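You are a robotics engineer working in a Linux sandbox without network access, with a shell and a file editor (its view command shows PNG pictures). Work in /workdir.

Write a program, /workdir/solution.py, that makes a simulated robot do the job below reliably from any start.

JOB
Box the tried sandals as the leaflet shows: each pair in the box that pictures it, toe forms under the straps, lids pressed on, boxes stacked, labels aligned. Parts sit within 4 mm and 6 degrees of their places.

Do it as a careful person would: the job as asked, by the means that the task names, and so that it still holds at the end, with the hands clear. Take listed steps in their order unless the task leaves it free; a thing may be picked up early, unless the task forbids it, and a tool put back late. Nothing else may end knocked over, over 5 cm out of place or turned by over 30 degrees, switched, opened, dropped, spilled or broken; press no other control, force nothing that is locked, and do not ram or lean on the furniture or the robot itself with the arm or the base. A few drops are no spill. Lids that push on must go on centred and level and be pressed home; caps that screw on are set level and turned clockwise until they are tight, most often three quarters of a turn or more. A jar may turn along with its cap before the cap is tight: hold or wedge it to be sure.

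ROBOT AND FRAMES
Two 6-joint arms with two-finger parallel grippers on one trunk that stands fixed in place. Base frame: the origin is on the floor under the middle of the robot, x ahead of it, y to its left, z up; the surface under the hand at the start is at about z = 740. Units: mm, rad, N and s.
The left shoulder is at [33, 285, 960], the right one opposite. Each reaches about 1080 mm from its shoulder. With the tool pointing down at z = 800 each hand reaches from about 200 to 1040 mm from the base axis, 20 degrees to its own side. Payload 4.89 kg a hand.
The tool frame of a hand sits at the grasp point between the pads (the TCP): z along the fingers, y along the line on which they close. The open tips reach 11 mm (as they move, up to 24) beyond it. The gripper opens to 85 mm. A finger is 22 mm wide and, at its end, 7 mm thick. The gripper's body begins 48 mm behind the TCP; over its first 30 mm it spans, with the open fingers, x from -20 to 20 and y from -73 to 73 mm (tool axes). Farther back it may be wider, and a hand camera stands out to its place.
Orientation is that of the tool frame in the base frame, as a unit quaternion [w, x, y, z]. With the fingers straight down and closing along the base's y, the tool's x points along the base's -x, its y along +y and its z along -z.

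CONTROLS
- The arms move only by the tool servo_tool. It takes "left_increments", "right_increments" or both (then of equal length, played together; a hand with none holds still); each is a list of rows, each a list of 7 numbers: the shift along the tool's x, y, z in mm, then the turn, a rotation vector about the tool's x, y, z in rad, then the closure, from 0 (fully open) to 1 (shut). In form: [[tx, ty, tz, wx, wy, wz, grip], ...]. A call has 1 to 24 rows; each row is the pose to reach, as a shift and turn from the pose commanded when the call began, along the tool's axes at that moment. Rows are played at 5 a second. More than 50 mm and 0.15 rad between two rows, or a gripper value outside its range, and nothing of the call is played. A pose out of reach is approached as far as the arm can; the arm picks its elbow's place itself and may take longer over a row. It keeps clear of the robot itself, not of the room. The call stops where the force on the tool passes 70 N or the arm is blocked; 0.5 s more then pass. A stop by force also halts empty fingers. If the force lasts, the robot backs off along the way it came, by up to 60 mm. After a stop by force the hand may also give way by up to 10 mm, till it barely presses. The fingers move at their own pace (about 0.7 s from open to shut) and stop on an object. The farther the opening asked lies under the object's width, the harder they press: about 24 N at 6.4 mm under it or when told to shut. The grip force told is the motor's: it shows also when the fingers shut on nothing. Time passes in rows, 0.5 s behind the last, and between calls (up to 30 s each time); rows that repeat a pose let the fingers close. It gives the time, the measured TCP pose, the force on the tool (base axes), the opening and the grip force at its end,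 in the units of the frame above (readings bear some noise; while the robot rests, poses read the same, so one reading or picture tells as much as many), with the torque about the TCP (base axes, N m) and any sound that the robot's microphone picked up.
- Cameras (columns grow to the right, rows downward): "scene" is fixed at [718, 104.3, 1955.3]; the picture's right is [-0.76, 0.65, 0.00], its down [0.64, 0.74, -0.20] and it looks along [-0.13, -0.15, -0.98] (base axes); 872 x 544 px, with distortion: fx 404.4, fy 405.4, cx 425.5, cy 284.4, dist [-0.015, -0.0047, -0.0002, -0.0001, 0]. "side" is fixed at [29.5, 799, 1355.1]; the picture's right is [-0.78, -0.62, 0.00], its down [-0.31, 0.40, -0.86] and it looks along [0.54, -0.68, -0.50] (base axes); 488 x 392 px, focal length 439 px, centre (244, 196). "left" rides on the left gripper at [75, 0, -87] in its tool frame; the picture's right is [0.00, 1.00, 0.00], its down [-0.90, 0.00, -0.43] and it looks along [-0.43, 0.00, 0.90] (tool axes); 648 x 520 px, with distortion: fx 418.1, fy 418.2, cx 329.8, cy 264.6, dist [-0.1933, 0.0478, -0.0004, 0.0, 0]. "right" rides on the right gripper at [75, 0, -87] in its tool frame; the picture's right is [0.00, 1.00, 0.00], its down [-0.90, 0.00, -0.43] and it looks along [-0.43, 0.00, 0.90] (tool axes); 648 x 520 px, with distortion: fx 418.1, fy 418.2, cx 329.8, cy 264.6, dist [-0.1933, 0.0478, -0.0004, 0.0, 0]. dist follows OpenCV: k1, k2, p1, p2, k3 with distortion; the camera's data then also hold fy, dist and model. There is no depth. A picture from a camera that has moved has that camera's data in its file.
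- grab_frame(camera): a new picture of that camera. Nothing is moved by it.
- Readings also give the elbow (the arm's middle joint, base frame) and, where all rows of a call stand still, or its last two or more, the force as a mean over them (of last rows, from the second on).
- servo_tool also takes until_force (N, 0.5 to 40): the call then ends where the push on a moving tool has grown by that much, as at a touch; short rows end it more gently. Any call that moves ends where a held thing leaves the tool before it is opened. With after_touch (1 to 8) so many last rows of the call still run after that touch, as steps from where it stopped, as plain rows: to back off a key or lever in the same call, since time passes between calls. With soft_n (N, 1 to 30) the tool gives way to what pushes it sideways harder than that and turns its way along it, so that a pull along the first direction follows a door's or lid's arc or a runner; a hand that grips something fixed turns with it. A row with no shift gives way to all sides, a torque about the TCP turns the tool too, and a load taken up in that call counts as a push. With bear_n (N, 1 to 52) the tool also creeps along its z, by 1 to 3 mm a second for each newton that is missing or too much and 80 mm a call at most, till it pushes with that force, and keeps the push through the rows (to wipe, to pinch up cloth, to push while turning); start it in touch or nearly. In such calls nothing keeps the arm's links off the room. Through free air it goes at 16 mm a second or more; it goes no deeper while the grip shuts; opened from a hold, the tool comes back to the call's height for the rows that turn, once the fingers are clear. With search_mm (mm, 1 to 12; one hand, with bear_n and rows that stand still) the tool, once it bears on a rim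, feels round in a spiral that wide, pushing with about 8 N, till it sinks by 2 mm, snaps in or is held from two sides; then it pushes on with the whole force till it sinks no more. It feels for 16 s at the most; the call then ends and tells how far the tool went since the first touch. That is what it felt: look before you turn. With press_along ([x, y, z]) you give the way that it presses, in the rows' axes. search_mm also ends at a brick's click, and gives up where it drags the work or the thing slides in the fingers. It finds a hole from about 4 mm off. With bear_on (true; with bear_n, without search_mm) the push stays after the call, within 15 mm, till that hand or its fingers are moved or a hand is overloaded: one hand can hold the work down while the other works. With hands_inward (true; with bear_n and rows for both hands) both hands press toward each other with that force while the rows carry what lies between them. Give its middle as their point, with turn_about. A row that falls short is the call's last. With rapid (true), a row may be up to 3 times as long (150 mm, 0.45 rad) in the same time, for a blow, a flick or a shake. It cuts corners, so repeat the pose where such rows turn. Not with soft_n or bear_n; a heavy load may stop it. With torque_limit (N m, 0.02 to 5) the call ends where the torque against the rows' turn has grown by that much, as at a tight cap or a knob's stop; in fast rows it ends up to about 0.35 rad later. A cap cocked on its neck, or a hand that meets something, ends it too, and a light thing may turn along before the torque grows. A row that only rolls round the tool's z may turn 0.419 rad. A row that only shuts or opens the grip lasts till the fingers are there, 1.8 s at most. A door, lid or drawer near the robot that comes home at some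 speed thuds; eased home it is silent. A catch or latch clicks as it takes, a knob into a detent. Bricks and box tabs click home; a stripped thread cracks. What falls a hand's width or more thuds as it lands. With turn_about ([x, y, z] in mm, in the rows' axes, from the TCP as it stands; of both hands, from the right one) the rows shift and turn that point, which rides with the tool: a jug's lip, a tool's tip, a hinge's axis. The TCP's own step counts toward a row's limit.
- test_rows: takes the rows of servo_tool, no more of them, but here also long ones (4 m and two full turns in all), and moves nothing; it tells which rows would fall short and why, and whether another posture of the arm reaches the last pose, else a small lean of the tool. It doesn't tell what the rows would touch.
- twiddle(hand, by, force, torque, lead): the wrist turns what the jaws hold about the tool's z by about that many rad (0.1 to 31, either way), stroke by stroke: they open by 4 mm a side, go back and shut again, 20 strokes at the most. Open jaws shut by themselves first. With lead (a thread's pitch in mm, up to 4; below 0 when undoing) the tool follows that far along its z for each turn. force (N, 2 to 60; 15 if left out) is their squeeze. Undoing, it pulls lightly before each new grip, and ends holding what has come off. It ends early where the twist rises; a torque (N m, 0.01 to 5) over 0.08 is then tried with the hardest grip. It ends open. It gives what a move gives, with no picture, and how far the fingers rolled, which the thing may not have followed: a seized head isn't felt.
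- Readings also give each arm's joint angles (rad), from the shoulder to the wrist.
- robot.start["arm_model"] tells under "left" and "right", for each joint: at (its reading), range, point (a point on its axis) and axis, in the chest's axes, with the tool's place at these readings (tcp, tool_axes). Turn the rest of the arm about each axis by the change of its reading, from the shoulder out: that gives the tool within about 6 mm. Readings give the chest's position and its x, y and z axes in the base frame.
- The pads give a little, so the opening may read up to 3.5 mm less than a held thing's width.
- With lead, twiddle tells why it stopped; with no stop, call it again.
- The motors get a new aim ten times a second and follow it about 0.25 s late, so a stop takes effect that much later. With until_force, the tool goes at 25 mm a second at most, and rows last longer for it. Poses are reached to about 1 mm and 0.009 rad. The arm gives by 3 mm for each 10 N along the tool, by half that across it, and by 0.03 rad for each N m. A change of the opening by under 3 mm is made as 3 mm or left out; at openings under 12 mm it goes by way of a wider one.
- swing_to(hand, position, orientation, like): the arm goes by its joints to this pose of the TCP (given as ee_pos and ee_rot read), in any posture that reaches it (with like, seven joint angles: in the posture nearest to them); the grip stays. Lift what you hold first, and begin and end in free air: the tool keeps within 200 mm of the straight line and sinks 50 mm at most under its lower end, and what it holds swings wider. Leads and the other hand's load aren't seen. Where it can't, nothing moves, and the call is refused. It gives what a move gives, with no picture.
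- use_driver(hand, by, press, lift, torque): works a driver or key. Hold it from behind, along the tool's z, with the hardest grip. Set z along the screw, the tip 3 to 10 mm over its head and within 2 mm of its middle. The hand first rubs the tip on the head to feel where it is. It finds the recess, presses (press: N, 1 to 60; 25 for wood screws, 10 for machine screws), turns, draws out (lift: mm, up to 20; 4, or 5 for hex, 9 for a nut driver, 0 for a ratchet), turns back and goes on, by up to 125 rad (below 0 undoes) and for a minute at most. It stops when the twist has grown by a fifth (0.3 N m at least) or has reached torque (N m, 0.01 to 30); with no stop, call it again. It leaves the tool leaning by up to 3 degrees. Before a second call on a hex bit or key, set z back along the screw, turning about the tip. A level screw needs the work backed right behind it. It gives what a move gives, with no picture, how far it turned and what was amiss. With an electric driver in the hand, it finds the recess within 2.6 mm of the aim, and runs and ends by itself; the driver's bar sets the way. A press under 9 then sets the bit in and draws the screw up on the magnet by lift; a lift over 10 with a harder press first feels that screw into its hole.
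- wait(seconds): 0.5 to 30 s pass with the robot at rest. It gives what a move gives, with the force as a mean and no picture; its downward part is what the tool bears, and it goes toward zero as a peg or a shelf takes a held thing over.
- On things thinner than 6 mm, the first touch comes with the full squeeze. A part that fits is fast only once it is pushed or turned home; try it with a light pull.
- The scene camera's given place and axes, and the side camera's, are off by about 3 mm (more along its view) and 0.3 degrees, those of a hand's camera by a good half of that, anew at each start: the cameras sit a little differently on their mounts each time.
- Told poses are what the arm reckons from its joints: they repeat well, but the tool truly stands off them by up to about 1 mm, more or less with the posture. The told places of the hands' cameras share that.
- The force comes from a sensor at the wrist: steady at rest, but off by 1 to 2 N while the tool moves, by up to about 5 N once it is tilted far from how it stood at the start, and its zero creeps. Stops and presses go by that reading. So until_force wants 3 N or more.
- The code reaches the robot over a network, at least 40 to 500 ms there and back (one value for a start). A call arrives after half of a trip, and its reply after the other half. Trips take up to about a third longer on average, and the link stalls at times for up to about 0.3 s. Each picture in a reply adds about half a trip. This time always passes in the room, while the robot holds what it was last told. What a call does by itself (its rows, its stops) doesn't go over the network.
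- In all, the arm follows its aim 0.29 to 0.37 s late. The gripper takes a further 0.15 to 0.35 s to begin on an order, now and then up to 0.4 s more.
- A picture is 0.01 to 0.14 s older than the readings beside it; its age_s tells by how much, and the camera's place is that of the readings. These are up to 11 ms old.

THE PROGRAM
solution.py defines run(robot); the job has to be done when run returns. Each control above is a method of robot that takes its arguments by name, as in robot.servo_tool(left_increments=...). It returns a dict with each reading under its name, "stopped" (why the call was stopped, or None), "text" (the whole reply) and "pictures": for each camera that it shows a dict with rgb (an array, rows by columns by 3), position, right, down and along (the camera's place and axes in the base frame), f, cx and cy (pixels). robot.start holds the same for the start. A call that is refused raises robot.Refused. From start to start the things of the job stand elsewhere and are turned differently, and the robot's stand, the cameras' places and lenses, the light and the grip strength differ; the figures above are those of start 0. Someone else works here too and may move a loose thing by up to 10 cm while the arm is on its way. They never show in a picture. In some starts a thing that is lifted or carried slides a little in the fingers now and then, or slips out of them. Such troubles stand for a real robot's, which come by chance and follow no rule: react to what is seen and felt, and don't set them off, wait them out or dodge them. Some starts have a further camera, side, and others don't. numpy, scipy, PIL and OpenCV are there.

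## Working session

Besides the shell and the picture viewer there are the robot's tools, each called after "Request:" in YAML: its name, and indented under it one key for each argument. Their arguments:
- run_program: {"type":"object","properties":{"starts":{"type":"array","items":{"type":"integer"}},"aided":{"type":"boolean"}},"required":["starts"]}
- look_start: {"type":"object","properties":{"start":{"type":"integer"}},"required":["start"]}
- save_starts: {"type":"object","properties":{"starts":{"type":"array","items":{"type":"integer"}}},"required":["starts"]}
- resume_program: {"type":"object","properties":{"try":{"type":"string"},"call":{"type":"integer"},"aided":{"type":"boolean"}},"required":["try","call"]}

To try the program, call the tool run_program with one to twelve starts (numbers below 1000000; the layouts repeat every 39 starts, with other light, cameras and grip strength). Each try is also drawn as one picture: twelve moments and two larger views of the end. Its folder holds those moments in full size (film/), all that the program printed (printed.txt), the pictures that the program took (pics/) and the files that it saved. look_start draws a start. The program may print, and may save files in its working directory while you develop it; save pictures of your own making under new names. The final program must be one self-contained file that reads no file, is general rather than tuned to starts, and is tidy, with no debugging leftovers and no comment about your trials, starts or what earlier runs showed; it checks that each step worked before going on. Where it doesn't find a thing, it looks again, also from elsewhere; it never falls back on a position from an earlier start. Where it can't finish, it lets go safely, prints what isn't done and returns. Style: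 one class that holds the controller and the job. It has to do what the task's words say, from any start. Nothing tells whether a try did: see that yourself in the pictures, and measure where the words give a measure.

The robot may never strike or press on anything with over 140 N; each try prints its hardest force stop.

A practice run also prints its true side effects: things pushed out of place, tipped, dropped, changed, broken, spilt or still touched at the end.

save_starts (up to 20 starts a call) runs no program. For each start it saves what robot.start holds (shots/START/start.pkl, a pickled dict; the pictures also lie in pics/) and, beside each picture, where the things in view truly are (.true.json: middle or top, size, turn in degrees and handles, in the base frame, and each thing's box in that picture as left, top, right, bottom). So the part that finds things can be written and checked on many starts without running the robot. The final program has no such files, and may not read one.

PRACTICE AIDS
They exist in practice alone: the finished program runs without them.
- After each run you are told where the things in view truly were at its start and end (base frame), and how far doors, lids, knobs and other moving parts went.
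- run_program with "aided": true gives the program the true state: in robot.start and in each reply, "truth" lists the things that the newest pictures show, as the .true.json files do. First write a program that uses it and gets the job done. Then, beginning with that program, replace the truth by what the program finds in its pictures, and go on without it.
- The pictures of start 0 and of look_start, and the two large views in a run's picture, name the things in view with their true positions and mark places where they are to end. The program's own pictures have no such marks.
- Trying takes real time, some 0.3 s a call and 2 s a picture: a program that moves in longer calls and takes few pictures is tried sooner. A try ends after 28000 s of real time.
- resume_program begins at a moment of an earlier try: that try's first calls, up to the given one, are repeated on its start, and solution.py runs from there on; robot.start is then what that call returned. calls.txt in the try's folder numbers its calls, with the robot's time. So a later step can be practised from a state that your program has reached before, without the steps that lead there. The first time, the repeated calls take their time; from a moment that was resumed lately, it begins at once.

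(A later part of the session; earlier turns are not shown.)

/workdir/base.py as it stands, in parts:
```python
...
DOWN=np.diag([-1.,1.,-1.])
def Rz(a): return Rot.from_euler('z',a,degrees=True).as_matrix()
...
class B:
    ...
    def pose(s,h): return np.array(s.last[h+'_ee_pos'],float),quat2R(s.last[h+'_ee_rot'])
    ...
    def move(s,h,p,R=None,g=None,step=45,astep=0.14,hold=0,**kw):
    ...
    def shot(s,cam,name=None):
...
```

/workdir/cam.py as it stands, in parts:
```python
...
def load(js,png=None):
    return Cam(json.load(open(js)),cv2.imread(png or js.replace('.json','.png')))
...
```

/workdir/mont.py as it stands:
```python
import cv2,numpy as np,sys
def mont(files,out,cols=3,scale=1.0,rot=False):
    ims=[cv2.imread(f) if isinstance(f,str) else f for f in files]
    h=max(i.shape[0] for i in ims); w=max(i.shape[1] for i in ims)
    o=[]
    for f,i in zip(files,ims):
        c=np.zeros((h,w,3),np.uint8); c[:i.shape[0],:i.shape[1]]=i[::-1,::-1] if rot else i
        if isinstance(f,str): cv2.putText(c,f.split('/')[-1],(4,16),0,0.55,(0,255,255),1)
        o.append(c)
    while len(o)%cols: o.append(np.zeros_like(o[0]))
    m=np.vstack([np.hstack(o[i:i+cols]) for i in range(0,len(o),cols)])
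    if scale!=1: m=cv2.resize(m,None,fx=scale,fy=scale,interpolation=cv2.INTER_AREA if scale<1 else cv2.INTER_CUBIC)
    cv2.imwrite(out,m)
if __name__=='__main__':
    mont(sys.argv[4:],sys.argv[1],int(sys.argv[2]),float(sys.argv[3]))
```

View /workdir/tmp/m.png

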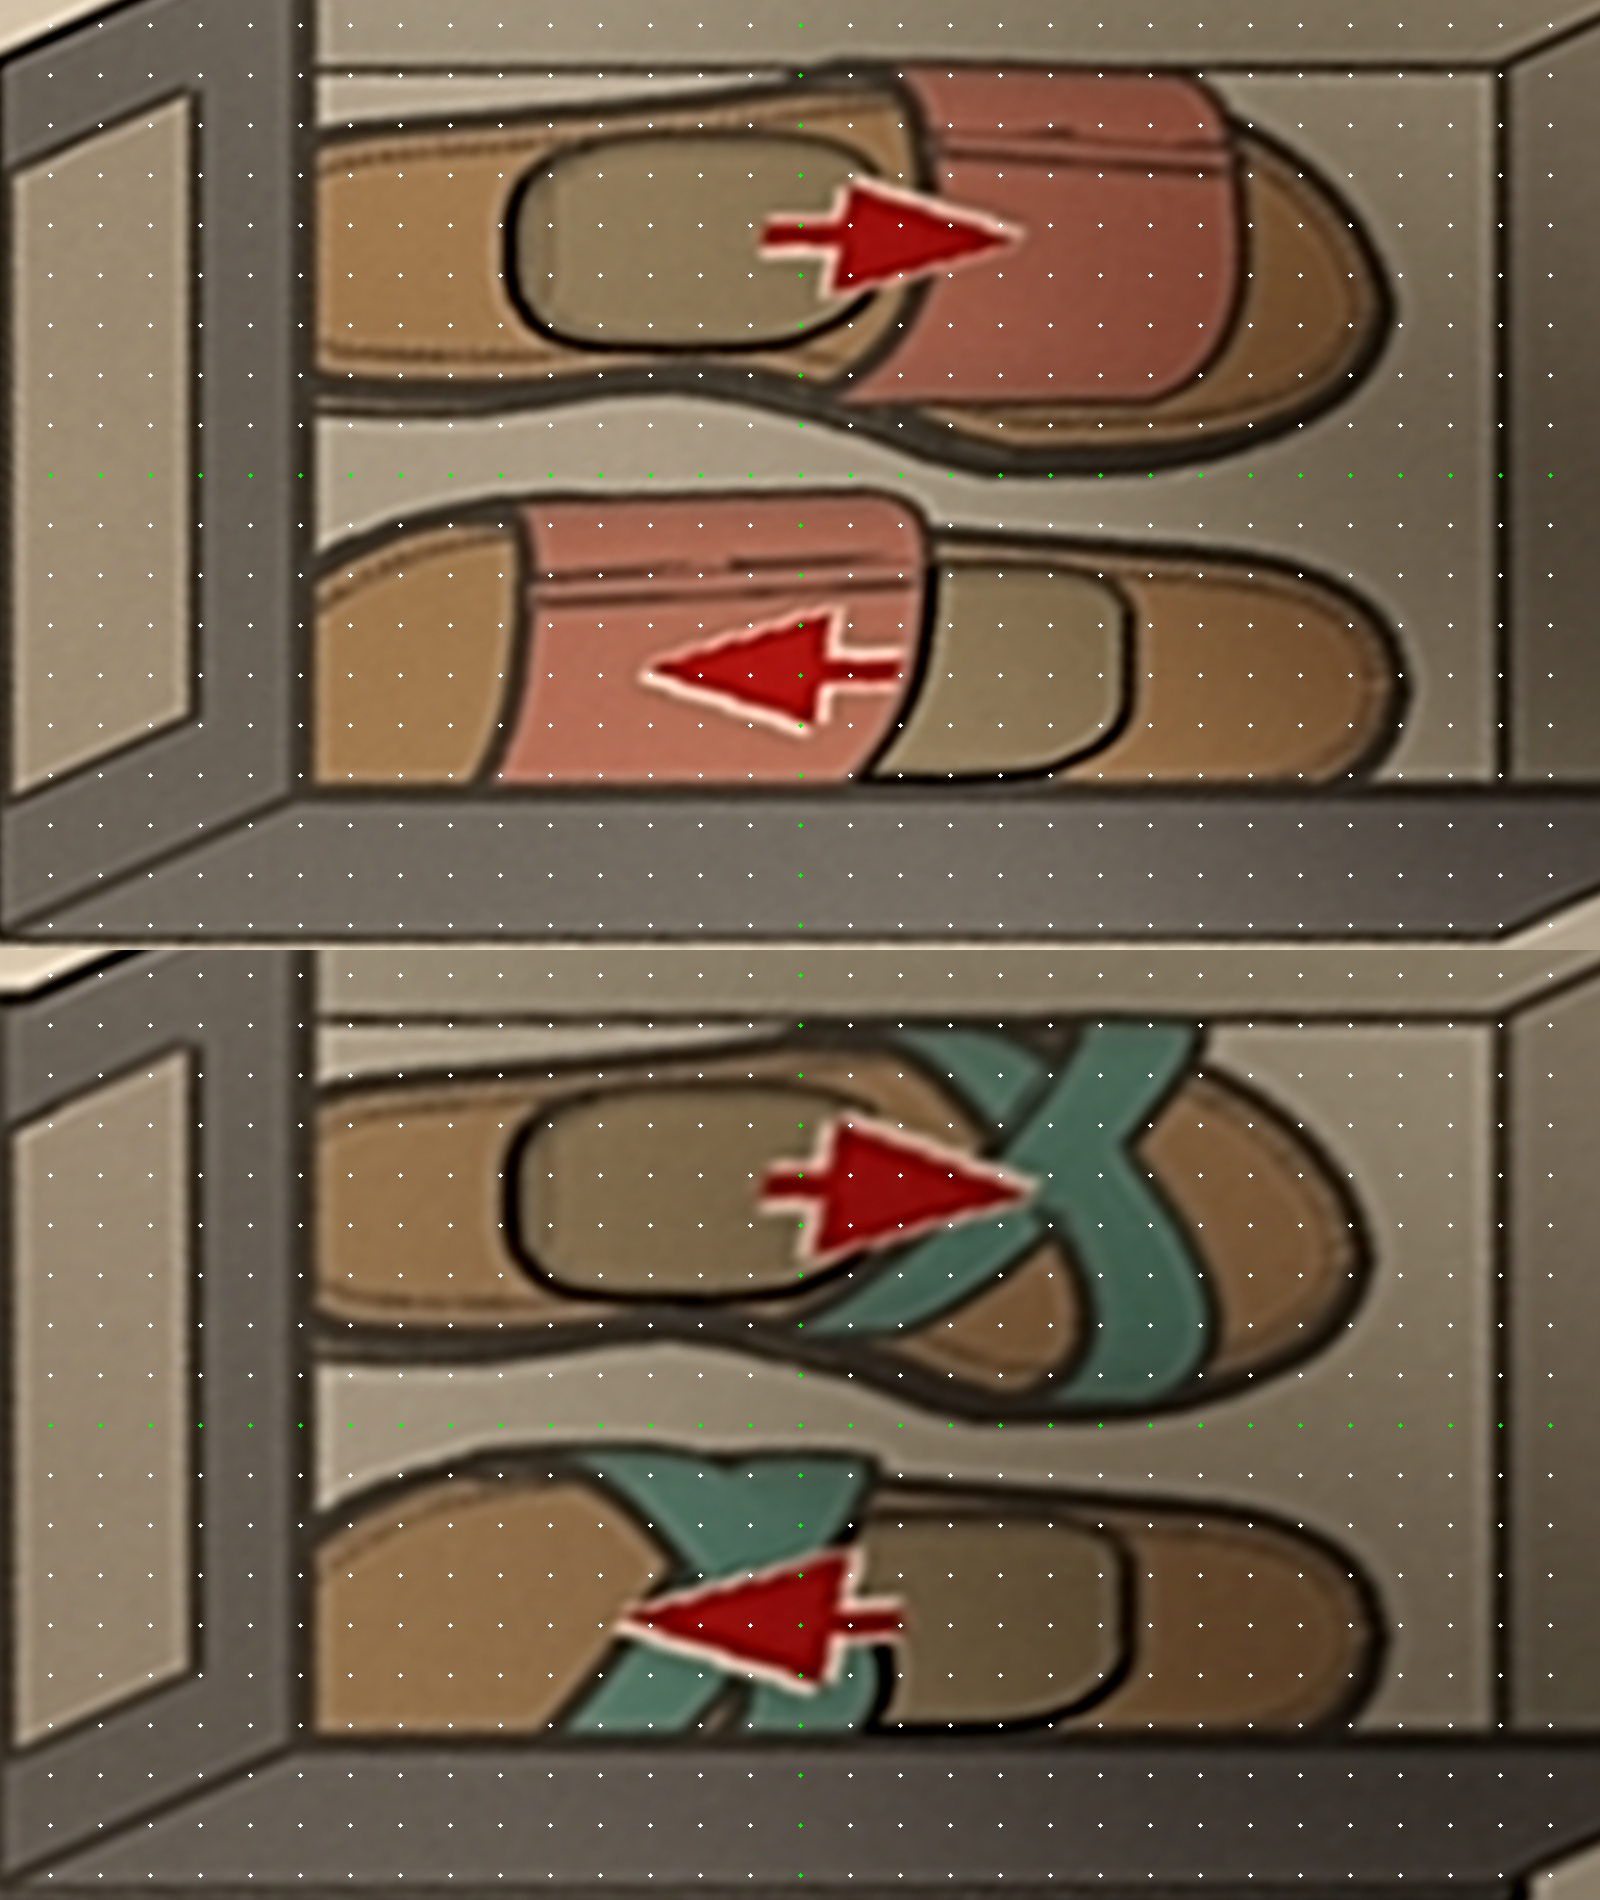

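```bash
cd /workdir; cat > lf2.py <<'E'
import cv2,numpy as np,pickle
from scipy.ndimage import map_coordinates,gaussian_filter
from scipy.optimize import least_squares
M=pickle.load(open('tmp/leafM.pkl','rb'))
# sandal lift between 2/3 and 6/7
for a,b,z in(('p2','p3',0),('p6','p7',98)):
    def rect(n,z,box):
        X,Y=np.meshgrid(np.arange(box[0],box[1],.25),np.arange(box[2],box[3],.25))
        P=np.stack([X,Y,X*0+z,X*0+1],-1)@M[n].T
        g=cv2.cvtColor(cv2.imread(f'tmp/{n}.png'),6).astype('f4'); g=np.log(g+10)
        g=cv2.GaussianBlur(g,(0,0),1)-cv2.GaussianBlur(g,(0,0),4)
        o=cv2.remap(g,P[...,0].astype('f4'),P[...,1].astype('f4'),cv2.INTER_CUBIC); return (o-o.mean())/o.std()
    for box in((60,125,0,60),(-90,-50,-50,-5),(75,125,-50,-10)):
        print(a,box,max(((rect(a,z+17+D,box)*rect(b,z+17,box)).mean(),D) for D in np.arange(35,70,.25)))
# arrows: red core
for n in('p2','p3','p4','p5','p6','p7','p8'):
    im=cv2.imread(f'tmp/{n}.png').astype(float); b,g,r=im.transpose(2,0,1)
    m=((r>120)&(g<35)&(b<40)).astype('u1'); m=cv2.morphologyEx(m,cv2.MORPH_OPEN,np.ones((3,3)))
    k,l,st,c=cv2.connectedComponentsWithStats(m)
    print(n,[(st[i].tolist(),np.round(c[i],1).tolist()) for i in range(1,k) if st[i,4]>500])
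crops=[]
for n,(x,y) in(('p2',(390,460)),('p2',(557,525)),('p4',(460,470)),('p5',(462,455)),('p6',(401,425)),('p8',(458,437)),('p3',(397,458)),('p7',(405,420))):
    c=cv2.resize(cv2.imread(f'tmp/{n}.png')[y-50:y+50,x-50:x+50],None,fx=4,fy=4,interpolation=cv2.INTER_CUBIC)
    for k in range(0,100,10):
        cv2.line(c,(0,k*4+2),(12,k*4+2),(0,255,0)); cv2.putText(c,str(y-50+k),(14,k*4+6),0,.4,(0,255,0))
    crops.append(c)
cv2.imwrite('tmp/m.png',np.vstack([np.hstack(crops[:4]),np.hstack(crops[4:])]))
E
python3 lf2.py
```

```text
p2 (60, 125, 0, 60) (np.float32(0.8644282), np.float64(48.25))
p2 (-90, -50, -50, -5) (np.float32(0.8209522), np.float64(48.5))
p2 (75, 125, -50, -10) (np.float32(0.9126512), np.float64(47.75))
p6 (60, 125, 0, 60) (np.float32(0.848597), np.float64(48.25))
p6 (-90, -50, -50, -5) (np.float32(0.56316906), np.float64(47.0))
p6 (75, 125, -50, -10) (np.float32(0.88540804), np.float64(47.75))
p2 [([373, 432, 35, 52, 1076], [390.2, 453.8]), ([512, 445, 85, 74, 2077], [552.5, 476.8]), ([539, 495, 36, 54, 1174], [556.8, 516.5])]
p3 [([379, 432, 38, 46, 1049], [398.7, 457.4]), ([525, 538, 41, 52, 1244], [542.1, 560.4])]
p4 [([441, 438, 37, 56, 1158], [459.9, 461.0])]
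p5 []
p6 [([531, 452, 29, 45, 732], [544.3, 468.6])]
p7 [([386, 401, 34, 42, 786], [404.2, 424.3]), ([513, 490, 37, 47, 833], [528.8, 510.4])]
p8 [([440, 411, 34, 47, 989], [457.1, 428.4])]
```

View /workdir/tmp/m.png

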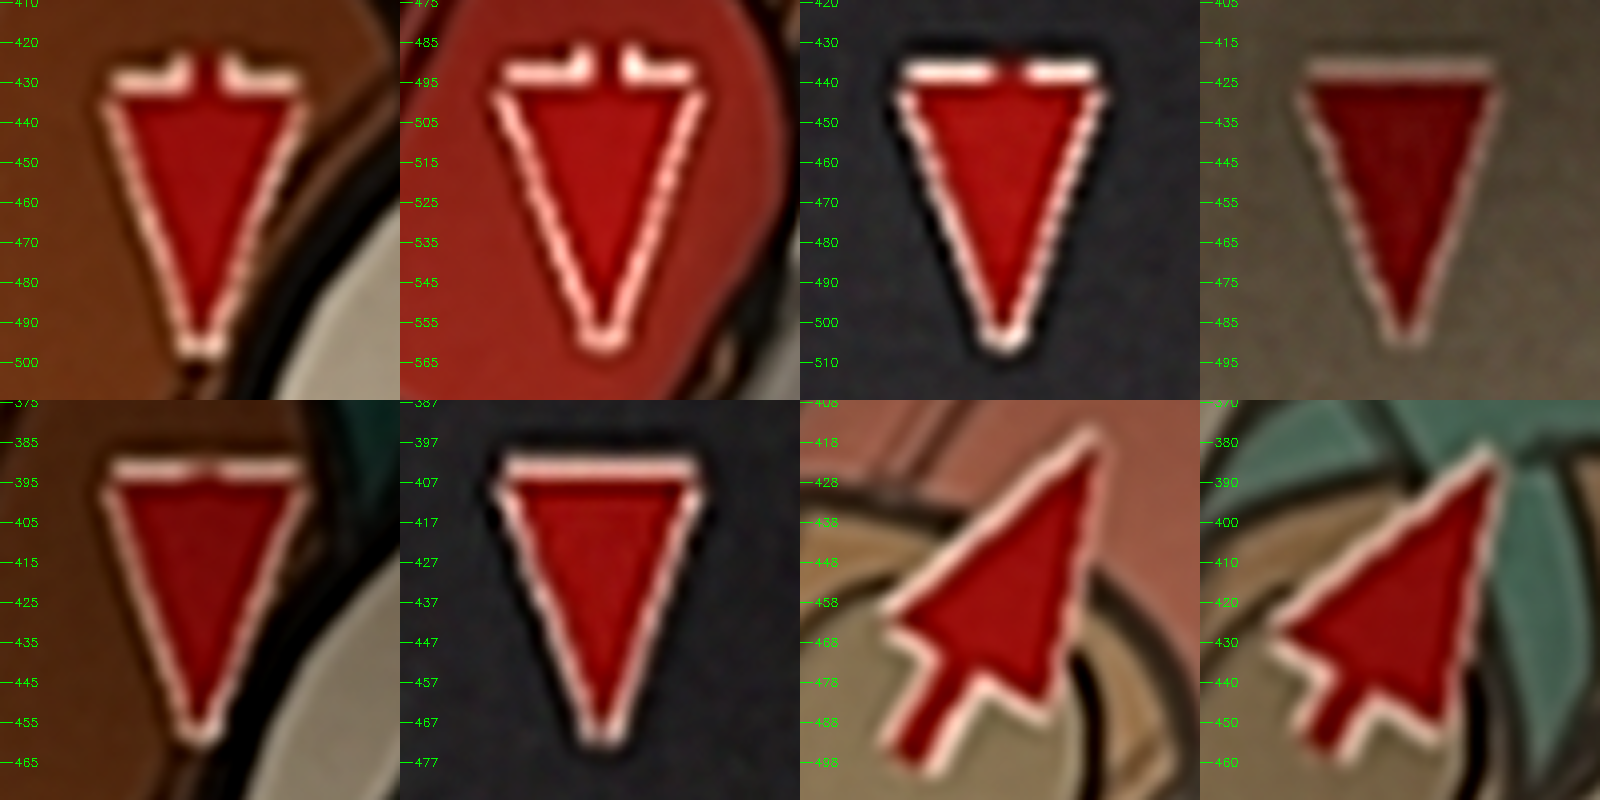

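```bash
cd /workdir; cat > lf3.py <<'E'
import cv2,numpy as np,pickle
from scipy.ndimage import map_coordinates,gaussian_filter
# vertical intensity profiles at chosen columns, to read edge heights
def prof(n,x,y0,y1,slope):
    g=cv2.cvtColor(cv2.imread(f'tmp/{n}.png'),6).astype(float)
    ys=np.arange(y0,y1,.25)
    v=np.mean([map_coordinates(g,[ys+k*slope,ys*0+x+k],order=3) for k in range(-10,11)],0)
    v=gaussian_filter(v,2); dv=np.gradient(v)*4
    mins=[(ys[i],int(v[i])) for i in range(8,len(v)-8) if v[i]==v[i-8:i+9].min() and min(v[max(0,i-24):i].max(),v[i:i+24].max())-v[i]>4]
    maxs=[(ys[i],int(v[i])) for i in range(8,len(v)-8) if v[i]==v[i-8:i+9].max() and v[i]-max(v[max(0,i-16):i].min(),v[i:i+16].min())>15]
    ed=[(ys[i],int(dv[i])) for i in range(8,len(v)-8) if abs(dv[i])==abs(dv[i-8:i+9]).max() and abs(dv[i])>12]
    f=lambda L:[(float(a),b) for a,b in L]
    print(n,x,'\n  dark',f(mins),'\n  light',f(maxs),'\n  edges',f(ed))
prof('p3',480,100,870,.38)
prof('p4',462,100,870,.38)
prof('p5',466,100,870,.38)
prof('p8',462,100,880,.38)
prof('p7',474,100,880,.38)
E
python3 lf3.py
```

```text
p3 480 
  dark [(133.75, 6), (153.0, 41), (251.75, 23), (308.5, 44), (353.25, 25), (476.5, 53), (541.25, 102), (632.25, 39), (716.25, 47), (837.25, 18)] 
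  light [(124.0, 197), (259.0, 131), (843.75, 230)] 
  edges [(129.25, -32), (136.75, 13), (157.0, 14), (249.0, -17), (255.0, 24), (350.0, -13), (356.5, 13), (628.75, -16), (636.0, 21), (712.25, -21), (835.25, -25), (840.25, 54)]
p4 462 
  dark [(133.75, 0), (428.0, 31), (446.0, 54), (477.0, 68), (498.5, 92), (511.25, 30), (679.5, 3), (689.75, 18), (705.5, 5), (715.5, 103), (731.5, 46), (842.25, 11)] 
  light [(123.5, 205), (503.5, 113), (684.75, 72), (711.5, 147), (848.75, 216)] 
  edges [(128.75, -35), (432.75, 13), (443.0, -12), (507.25, -18), (682.5, 21), (687.0, -17), (709.0, 39), (713.25, -18), (727.75, -22), (840.25, -24), (845.25, 53)]
p5 466 
  dark [(136.0, 1), (144.0, 15), (156.5, 34), (228.5, 0), (431.0, 28), (596.25, 0), (607.5, 14), (685.75, 3), (696.25, 86), (747.0, 41), (759.75, 91), (773.75, 47), (838.0, 14)] 
  light [(126.0, 172), (150.75, 75), (236.5, 96), (421.5, 91), (589.5, 133), (602.5, 59), (692.0, 143), (844.5, 216)] 
  edges [(131.5, -29), (147.5, 14), (232.5, 20), (593.0, -34), (599.75, 19), (604.5, -14), (689.25, 38), (693.75, -21), (743.5, -18), (771.0, -13), (776.5, 13), (836.0, -24), (841.25, 52)]
p8 462 
  dark [(144.5, 3), (395.0, 22), (411.75, 44), (478.5, 25), (618.5, 6), (629.0, 17), (640.0, 8), (650.75, 113), (664.0, 46), (766.75, 54), (793.0, 44), (857.5, 10)] 
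  light [(134.25, 225), (403.5, 129), (624.0, 73), (646.75, 139), (656.5, 151), (864.0, 233)] 
  edges [(139.0, -36), (400.0, 21), (407.5, -16), (473.75, -12), (621.5, 19), (626.25, -17), (643.75, 32), (660.0, -24), (670.0, 13), (770.0, 13), (790.25, -15), (795.75, 15), (855.25, -26), (860.5, 57)]
p7 474 
  dark [(143.0, 7), (159.25, 47), (244.5, 32), (299.25, 53), (347.0, 53), (383.75, 23), (438.5, 45), (504.25, 79), (530.5, 74), (644.0, 41), (748.0, 50), (754.75, 49), (783.25, 44), (853.0, 12)] 
  light [(133.5, 204), (152.25, 92), (251.5, 147), (859.5, 216)] 
  edges [(138.25, -34), (146.25, 15), (163.25, 15), (241.5, -18), (247.75, 26), (294.0, -12), (380.25, -12), (387.5, 15), (640.0, -20), (780.5, -13), (786.0, 13), (850.75, -23), (856.0, 52)]
```

```bash
cd /workdir
cat >> base.py <<'E'
    def T(s,name,near=None,cam='scene'):
        r=s.r.grab_frame(camera=cam)
        L=[t for t in r['truth'] if name in t['name']]
        if near is not None: L=sorted(L,key=lambda t:np.hypot(t['centre'][0]-near[0],t['centre'][1]-near[1]))[:1]
        for t in L: print('   TRUE',t['name'],t['centre'],t['yaw'],t['tilt'],t['foot_top_z'])
        return L
    def rel(s,h,d,g=None,n=1,hold=0,**kw):
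        p,R=s.pose(h); d=R.T@np.array(d,float)
        if g is None: g=s.grip[h]
        s.grip[h]=g
        rows=[[*map(float,d*k/n),0,0,0,g] for k in range(1,n+1)]
        s.last=s.r.servo_tool(**{h+'_increments':rows+rows[-1:]*hold},**kw); s.say(h,'rel'); return s.last
    def say(s,h,t=''):
        l=s.last; extra={k:v for k,v in l.items() if not k.startswith(('left','right','chest')) and k not in('stopped','text','time','truth','pictures')}
        print(f"{t} {h} {l[h+'_ee_pos']} {l[h+'_ee_rot']} F {l[h+'_force']} T {l[h+'_torque']} w {l[h+'_width']} gf {l[h+'_gripper_force']} stop {l['stopped']} t {l['time']} {extra}")
E
cat base.py > solution.py; cat >> solution.py <<'E'
def run(robot):
    b=B(robot); h='right'
    b.move('left',[450,450,1100],DOWN)
    b.move(h,[450,-439,900],Rz(87)@DOWN)
    for d in ([0,0,0],[0,0,0],[0.5,0,0],[0.5,0,0],[0.5,0,0],[0,1,0],[0,1,0],[0,0,1],[10,0,0],[-10,0,0],[30,0,0],[-30,0,0],[0,0,-30],[0,0,30]): b.rel(h,d)
    b.last=robot.wait(seconds=1); b.say(h,'wait')
    for nm,(x,y,a),off,z in (('coral slide',(413,-439,-3),(35,2.5),798),('teal',(437,-330,3),(35,0),798)):
        R=Rz(a+90)@DOWN; p=np.array([x,y,0])+Rz(a)@np.array([*off,0])
        b.move(h,p+[0,0,880],R,0); b.shot(h,nm[0]+'0')
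        b.move(h,p+[0,0,z],R,0,step=15,until_force=5); b.shot(h,nm[0]+'1')
        b.rel(h,[0,0,0],g=1,hold=3); b.shot(h,nm[0]+'2'); b.T(nm,(x,y),h)
        b.rel(h,[0,0,100],n=5,hold=2); b.shot(h,nm[0]+'3'); b.T(nm,(x,y),h); b.shot('side',nm[0]+'4')
        b.last=robot.wait(seconds=2); b.say(h,'wait'); b.T(nm,(x,y),h)
        b.rel(h,[0,0,-90],n=5); b.rel(h,[0,0,-15],n=8,until_force=4); b.T(nm,(x,y),h)
        b.rel(h,[0,0,0],g=0,hold=3); b.rel(h,[0,0,80],n=3); b.T(nm,(x,y),h)
E
```

```text
(no output)
```

Request:
run_program:
  starts: [2]
  aided: true

```text
start 2: the program ran to its end; ended at 59 s after 55 calls; force stops 0; side effects: none; picture: runs/007_start2/film.png
truly, at the start (base frame, mm): coral slide sandal middle [413.0, -439.0, 775.0], turned -3.0 degrees; toe form middle [635.0, 385.0, 758.0], turned 125.0 degrees; coral slide sandal middle [437.0, 221.0, 775.0], turned 177.0 degrees; toe form middle [624.0, -484.0, 758.0], turned -71.0 degrees; lagoon sandal box middle [440.0, -163.0, 797.0], turned -90.0 degrees; teal cross-strap sandal middle [437.0, 357.0, 774.0], turned 172.0 degrees; toe form middle [796.0, 353.0, 758.0], turned -87.0 degrees; teal cross-strap sandal middle [437.0, -330.0, 774.0], turned 3.0 degrees; toe form middle [774.0, -455.0, 758.0], turned 153.0 degrees; navy box lid middle [712.0, 117.0, 763.0], turned -180.0 degrees; navy box lid middle [712.0, -227.0, 763.0], turned -180.0 degrees; coral sandal box middle [440.0, 53.0, 797.0], turned -90.0 degrees; returns board middle [540.0, -55.0, 744.0], turned -90.0 degrees; number one cube middle [580.0, -584.0, 754.0], turned -88.0 degrees; number nine cube middle [642.0, -584.0, 754.0], turned -89.0 degrees; number three cube middle [704.0, -584.0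, 754.0], turned -92.0 degrees
truly, at the end (base frame, mm): coral slide sandal middle [414.0, -434.0, 775.0], turned -8.0 degrees; toe form middle [635.0, 385.0, 758.0], turned 125.0 degrees; coral slide sandal middle [437.0, 221.0, 775.0], turned 177.0 degrees; toe form middle [624.0, -484.0, 758.0], turned -71.0 degrees; lagoon sandal box middle [440.0, -163.0, 797.0], turned -90.0 degrees; teal cross-strap sandal middle [437.0, 357.0, 774.0], turned 172.0 degrees; toe form middle [796.0, 353.0, 758.0], turned -87.0 degrees; teal cross-strap sandal middle [441.0, -326.0, 774.0], turned 2.0 degrees; toe form middle [774.0, -455.0, 758.0], turned 153.0 degrees; navy box lid middle [712.0, 117.0, 763.0], turned -180.0 degrees; navy box lid middle [712.0, -227.0, 763.0], turned -180.0 degrees; number one cube middle [580.0, -584.0, 754.0], turned -88.0 degrees; returns board middle [540.0, -55.0, 744.0], turned -90.0 degrees; number nine cube middle [642.0, -584.0, 754.0], turned -89.0 degrees; number nine cube middle [580.0, -646.0, 754.0], turned -94.0 degrees; number three cube middle [704.0, -584.0, 754.0], turned -92.0 degrees
y as much as was asked; the commanded pose now lies on the row's line, as far along as the tool got"}
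   TRUE coral slide sandal [414.0, -435.0, 778.0] -7.0 2 [749.0, 807.0]
rel right [449.4, -438.4, 802.2] [0.002, -0.687, 0.727, -0.002] F [-0.3, 1.5, 0.3] T [-0.2, -0.05, -0.01] w 85.2 gf 0.0 stop None t 36.9 {}
rel right [448.6, -438.5, 882.7] [0.002, -0.687, 0.727, -0.002] F [-0.3, 0.7, 0.1] T [-0.1, -0.02, 0.0] w 85.2 gf 0.0 stop None t 38.2 {}
   TRUE coral slide sandal [414.0, -434.0, 775.0] -8.0 0 [749.0, 801.0]
move right to [ 472.  -328.2  880. ] got [ 472.  -328.   879.5] err 0.3deg F [0.0, 1.1, 0.7] T [-0.14, -0.01, 0.0] w 85.2 gf 0.0 stop None t 39.7
move right to [ 472.  -328.2  798. ] got [ 472.8 -328.3  797.9] err 0.2deg F [-0.3, 0.7, 0.7] T [-0.1, -0.04, 0.0] w 85.2 gf 0.1 stop None t 43.8
rel right [472.1, -328.3, 798.5] [-0.001, 0.725, -0.688, 0.0] F [-1.4, 1.0, 4.2] T [-0.15, -0.11, -0.02] w 39.7 gf 24.1 stop None t 46.2 {}
   TRUE teal cross-strap sandal [441.0, -326.0, 774.0] 2.0 0 [749.0, 798.0]
rel right [472.3, -328.3, 898.2] [-0.001, 0.726, -0.688, 0.0] F [-0.5, 0.7, -1.3] T [-0.09, -0.12, 0.0] w 39.1 gf 22.7 stop None t 48.4 {}
   TRUE teal cross-strap sandal [441.0, -326.0, 873.0] 2.0 0 [848.0, 898.0]
wait right [472.3, -328.3, 898.0] [-0.001, 0.726, -0.688, 0.0] F [-0.6, 0.7, -1.2] T [-0.1, -0.14, -0.01] w 39.1 gf 22.4 stop None t 51.3 {}
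   TRUE teal cross-strap sandal [441.0, -326.0, 873.0] 2.0 0 [848.0, 898.0]
rel right [472.3, -328.7, 808.0] [-0.002, 0.726, -0.688, 0.001] F [-0.9, 0.4, -1.0] T [-0.05, -0.17, 0.0] w 39.1 gf 22.7 stop None t 53.0 {}
rel right [472.5, -328.7, 798.6] [-0.002, 0.726, -0.688, 0.001] F [-0.4, 0.7, 0.1] T [-0.04, -0.15, 0.03] w 39.1 gf 22.5 stop stopped in row 7 (right hand): the force on the tool changed by as much as was asked; the commanded pose now lies on the row's line, as far along as the tool got t 55.0 {'stopped in row 7 (right hand)': "the force on the tool changed by as much as was asked; the commanded pose now lies on the row's line, as far along as the tool got"}
   TRUE teal cross-strap sandal [441.0, -326.0, 774.0] 2.0 0 [749.0, 798.0]
rel right [472.5, -328.7, 798.6] [-0.002, 0.726, -0.688, 0.001] F [-0.2, 0.5, 0.5] T [-0.07, -0.04, 0.02] w 85.2 gf 0.1 stop None t 57.8 {}
rel right [472.3, -328.6, 878.6] [-0.002, 0.725, -0.688, 0.001] F [0.1, 0.3, 0.2] T [-0.04, -0.01, -0.01] w 85.2 gf 0.0 stop None t 59.1 {}
   TRUE teal cross-strap sandal [441.0, -326.0, 774.0] 2.0 0 [749.0, 798.0]
```

```bash
cd /workdir; d=$(ls -d runs/*|tail -1); cat $d/printed.txt; python3 mont.py tmp/m.png 4 0.75 $d/c[1-4].png $d/t[1-4].png
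```

```text
move left to [ 450  450 1100] got [ 449.9  449.9 1099.5] err 0.4deg F [-0.2, -0.2, -0.2] T [0.03, -0.03, -0.01] w 85.2 gf 0.0 stop None t 2.3
move right to [ 450 -439  900] got [ 448.9 -438.9  899.8] err 0.1deg F [0.5, 0.7, 0.4] T [-0.11, 0.08, 0.0] w 85.2 gf 0.1 stop None t 5.2
rel right [449.0, -438.7, 899.9] [-0.001, -0.688, 0.725, 0.001] F [0.5, 0.8, 0.3] T [-0.13, 0.07, 0.0] w 85.2 gf 0.0 stop None t 6.1 {}
rel right [449.1, -438.7, 899.9] [0.0, -0.688, 0.725, 0.001] F [0.5, 0.8, 0.5] T [-0.12, 0.08, 0.0] w 85.2 gf 0.1 stop None t 7.0 {}
rel right [450.0, -438.8, 899.9] [-0.001, -0.688, 0.725, 0.001] F [0.5, 0.9, 1.1] T [-0.12, 0.06, 0.0] w 85.2 gf 0.1 stop None t 7.9 {}
rel right [450.0, -438.7, 899.9] [0.0, -0.688, 0.725, 0.001] F [0.5, 0.9, 1.3] T [-0.13, 0.07, 0.0] w 85.2 gf 0.1 stop None t 8.8 {}
rel right [451.2, -439.4, 899.9] [0.0, -0.688, 0.725, 0.001] F [0.2, 0.6, 0.9] T [-0.08, 0.04, 0.0] w 85.2 gf 0.1 stop None t 9.6 {}
rel right [450.8, -438.5, 899.9] [-0.001, -0.688, 0.725, 0.001] F [0.0, 0.7, 0.6] T [-0.11, 0.0, 0.0] w 85.2 gf 0.1 stop None t 10.5 {}
rel right [450.4, -437.4, 899.8] [-0.001, -0.688, 0.725, 0.001] F [-0.5, 0.4, 0.3] T [-0.07, -0.09, 0.0] w 85.2 gf 0.0 stop None t 11.4 {}
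rel right [450.5, -437.4, 900.9] [-0.001, -0.688, 0.725, 0.001] F [-0.3, 0.3, 0.5] T [-0.04, -0.04, 0.0] w 85.2 gf 0.0 stop None t 12.3 {}
rel right [460.9, -437.5, 901.1] [-0.001, -0.688, 0.725, 0.001] F [-0.9, 0.6, 0.3] T [-0.11, -0.14, 0.0] w 85.2 gf 0.1 stop None t 13.2 {}
rel right [450.9, -437.2, 900.8] [0.0, -0.688, 0.725, 0.001] F [0.0, 0.6, 0.2] T [-0.06, -0.01, 0.02] w 85.2 gf 0.0 stop None t 14.1 {}
rel right [480.9, -437.0, 901.0] [-0.001, -0.688, 0.725, 0.001] F [-0.3, 0.1, 0.5] T [0.0, -0.06, 0.01] w 85.2 gf 0.0 stop None t 15.0 {}
rel right [450.7, -437.4, 900.3] [0.001, -0.688, 0.725, 0.001] F [-0.3, 0.8, -0.3] T [-0.11, -0.05, 0.0] w 85.2 gf 0.1 stop None t 15.9 {}
rel right [450.3, -437.5, 870.6] [-0.001, -0.688, 0.725, 0.002] F [-0.2, 0.4, 0.2] T [-0.06, -0.05, 0.01] w 85.2 gf 0.2 stop None t 16.8 {}
rel right [450.1, -437.0, 901.0] [-0.001, -0.688, 0.725, 0.001] F [0.0, 0.5, 0.1] T [-0.07, -0.01, -0.01] w 85.2 gf 0.2 stop None t 17.6 {}
wait right [450.2, -437.1, 900.7] [0.0, -0.688, 0.725, 0.001] F [-0.2, 0.7, 0.0] T [-0.1, -0.02, -0.01] w 85.2 gf 0.0 stop None t 19.2 {}
move right to [ 448.1 -438.3  880. ] got [ 448.5 -438.7  880.4] err 0.3deg F [-0.5, 0.6, 0.6] T [-0.11, -0.1, 0.03] w 85.2 gf 0.0 stop None t 20.1
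move right to [ 448.1 -438.3  798. ] got [ 448.9 -438.4  797.6] err 0.3deg F [0.0, 0.4, 1.0] T [-0.07, -0.01, 0.0] w 85.2 gf 0.1 stop None t 24.2
rel right [448.7, -438.6, 799.3] [0.002, -0.69, 0.724, -0.006] F [-1.0, -0.5, 6.7] T [-0.04, -0.09, 0.13] w 64.5 gf 25.3 stop None t 26.4 {}
   TRUE coral slide sandal [413.0, -438.0, 775.0] -4.0 0 [749.0, 801.0]
rel right [449.1, -438.4, 897.9] [0.002, -0.687, 0.727, -0.002] F [-0.3, 0.7, -0.8] T [-0.1, -0.09, -0.01] w 63.2 gf 22.0 stop None t 28.6 {}
   TRUE coral slide sandal [413.0, -434.0, 873.0] -7.0 5 [844.0, 903.0]
wait right [449.1, -438.4, 897.8] [0.002, -0.687, 0.727, -0.002] F [-0.5, 0.9, -0.9] T [-0.14, -0.12, -0.01] w 63.2 gf 22.2 stop None t 31.5 {}
   TRUE coral slide sandal [414.0, -434.0, 873.0] -7.0 5 [844.0, 903.0]
rel right [449.4, -439.0, 807.9] [0.002, -0.687, 0.727, -0.002] F [-0.2, 0.3, -0.5] T [-0.06, -0.1, 0.02] w 63.2 gf 22.6 stop None t 33.2 {}
rel right [449.5, -438.4, 801.8] [0.002, -0.687, 0.727, -0.002] F [-0.2, 1.5, -1.1] T [-0.22, -0.09, -0.01] w 62.9 gf 21.9 stop stopped in row 6 (right hand): the force on the tool changed by as much as was asked; the commanded pose now lies on the row's line, as far along as the tool got t 34.9 {'stopped in row 6 (right hand)': "the force on the tool changed by as much as was asked; the commanded pose now lies on the row's line, as far along as the tool got"}
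   TRUE coral slide sandal [414.0, -435.0, 778.0] -7.0 2 [749.0, 807.0]
rel right [449.4, -438.4, 802.2] [0.002, -0.687, 0.727, -0.002] F [-0.3, 1.5, 0.3] T [-0.2, -0.05, -0.01] w 85.2 gf 0.0 stop None t 36.9 {}
rel right [448.6, -438.5, 882.7] [0.002, -0.687, 0.727, -0.002] F [-0.3, 0.7, 0.1] T [-0.1, -0.02, 0.0] w 85.2 gf 0.0 stop None t 38.2 {}
   TRUE coral slide sandal [414.0, -434.0, 775.0] -8.0 0 [749.0, 801.0]
move right to [ 472.  -328.2  880. ] got [ 472.  -328.   879.5] err 0.3deg F [0.0, 1.1, 0.7] T [-0.14, -0.01, 0.0] w 85.2 gf 0.0 stop None t 39.7
move right to [ 472.  -328.2  798. ] got [ 472.8 -328.3  797.9] err 0.2deg F [-0.3, 0.7, 0.7] T [-0.1, -0.04, 0.0] w 85.2 gf 0.1 stop None t 43.8
rel right [472.1, -328.3, 798.5] [-0.001, 0.725, -0.688, 0.0] F [-1.4, 1.0, 4.2] T [-0.15, -0.11, -0.02] w 39.7 gf 24.1 stop None t 46.2 {}
   TRUE teal cross-strap sandal [441.0, -326.0, 774.0] 2.0 0 [749.0, 798.0]
rel right [472.3, -328.3, 898.2] [-0.001, 0.726, -0.688, 0.0] F [-0.5, 0.7, -1.3] T [-0.09, -0.12, 0.0] w 39.1 gf 22.7 stop None t 48.4 {}
   TRUE teal cross-strap sandal [441.0, -326.0, 873.0] 2.0 0 [848.0, 898.0]
wait right [472.3, -328.3, 898.0] [-0.001, 0.726, -0.688, 0.0] F [-0.6, 0.7, -1.2] T [-0.1, -0.14, -0.01] w 39.1 gf 22.4 stop None t 51.3 {}
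   TRUE teal cross-strap sandal [441.0, -326.0, 873.0] 2.0 0 [848.0, 898.0]
rel right [472.3, -328.7, 808.0] [-0.002, 0.726, -0.688, 0.001] F [-0.9, 0.4, -1.0] T [-0.05, -0.17, 0.0] w 39.1 gf 22.7 stop None t 53.0 {}
rel right [472.5, -328.7, 798.6] [-0.002, 0.726, -0.688, 0.001] F [-0.4, 0.7, 0.1] T [-0.04, -0.15, 0.03] w 39.1 gf 22.5 stop stopped in row 7 (right hand): the force on the tool changed by as much as was asked; the commanded pose now lies on the row's line, as far along as the tool got t 55.0 {'stopped in row 7 (right hand)': "the force on the tool changed by as much as was asked; the commanded pose now lies on the row's line, as far along as the tool got"}
   TRUE teal cross-strap sandal [441.0, -326.0, 774.0] 2.0 0 [749.0, 798.0]
rel right [472.5, -328.7, 798.6] [-0.002, 0.726, -0.688, 0.001] F [-0.2, 0.5, 0.5] T [-0.07, -0.04, 0.02] w 85.2 gf 0.1 stop None t 57.8 {}
rel right [472.3, -328.6, 878.6] [-0.002, 0.725, -0.688, 0.001] F [0.1, 0.3, 0.2] T [-0.04, -0.01, -0.01] w 85.2 gf 0.0 stop None t 59.1 {}
   TRUE teal cross-strap sandal [441.0, -326.0, 774.0] 2.0 0 [749.0, 798.0]
```

View /workdir/tmp/m.png

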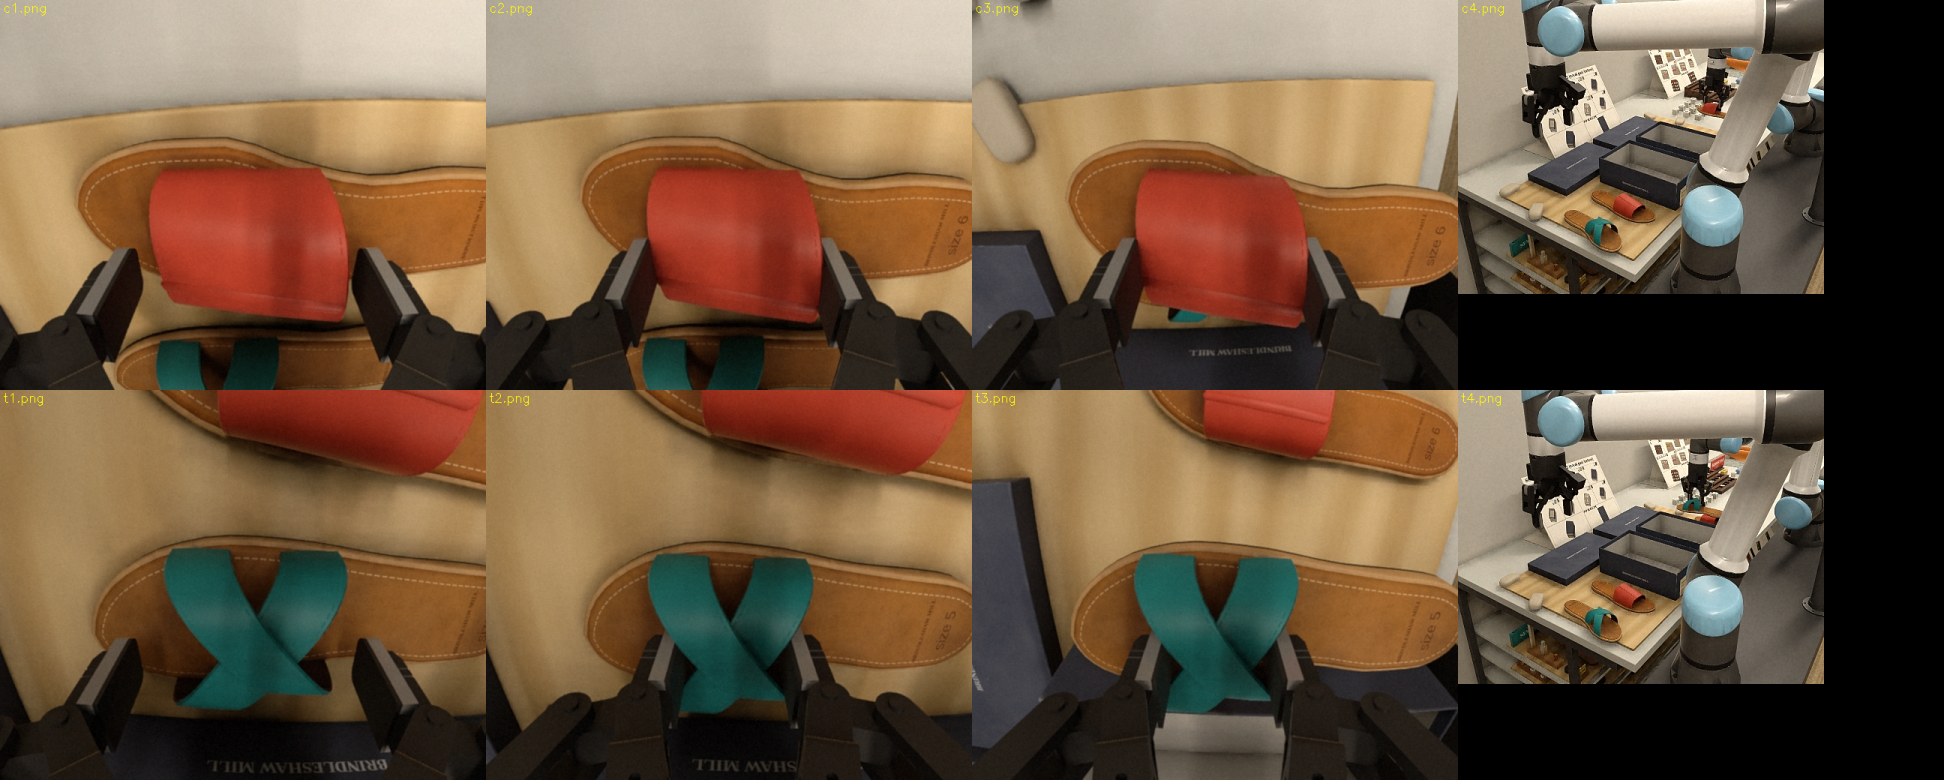

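```bash
cd /workdir
cat >> base.py <<'E'
    def both(s,d=(0,0,0),ang=0,c=None,n=1,hold=0,**kw):
        P={h:s.pose(h) for h in('left','right')}
        if c is None: c=(P['left'][0]+P['right'][0])/2
        a={}
        for h,(p,R) in P.items():
            rows=[]
            for k in range(1,n+1):
                Q=Rz(ang*k/n); q=c+Q@(p-c)+np.array(d,float)*k/n
                rows.append([*map(float,R.T@(q-p)),*map(float,Rot.from_matrix(R.T@Q@R).as_rotvec()),s.grip[h]])
            a[h+'_increments']=rows+rows[-1:]*hold
        s.last=s.r.servo_tool(**a,**kw); s.say('left','both'); s.say('right','    ')
        print('     mid',(s.pose('left')[0]+s.pose('right')[0])/2,'gap',np.linalg.norm(s.pose('left')[0]-s.pose('right')[0]),s.last['left_joint angles'],s.last['right_joint angles'])
        return s.last
E
cat base.py > solution.py; cat >> solution.py <<'E'
def run(robot):
    b=B(robot)
    x,y=712,117
    b.move('left',[x,y+172,900],Rz(-90)@DOWN,0.2)
    b.move('right',[x,y-172,900],Rz(90)@DOWN,0.2)
    b.shot('left','l0'); b.shot('right','r0')
    b.both((0,0,-126),n=6,until_force=5)
    r=b.both(hold=10,hands_inward=True,bear_n=8); print(r['text'])
    b.T('lid',(x,y)); b.shot('left','l1'); b.shot('right','r1')
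    b.both((0,0,120),n=8,hands_inward=True,bear_n=8); b.T('lid',(x,y))
    b.both((-272,-64,0),ang=90,n=20,hands_inward=True,bear_n=8); b.T('lid',(440,53))
    b.shot('left','l2'); b.shot('right','r2'); b.shot('scene','s2'); b.shot('side','d2')
    b.both(hold=5,hands_inward=True,bear_n=8); b.T('lid',(440,53))
    b.both((0,0,-15),n=3); b.T('lid',(440,53));b.shot('left','l3'); b.shot('right','r3')
E
```

```text
(no output)
```

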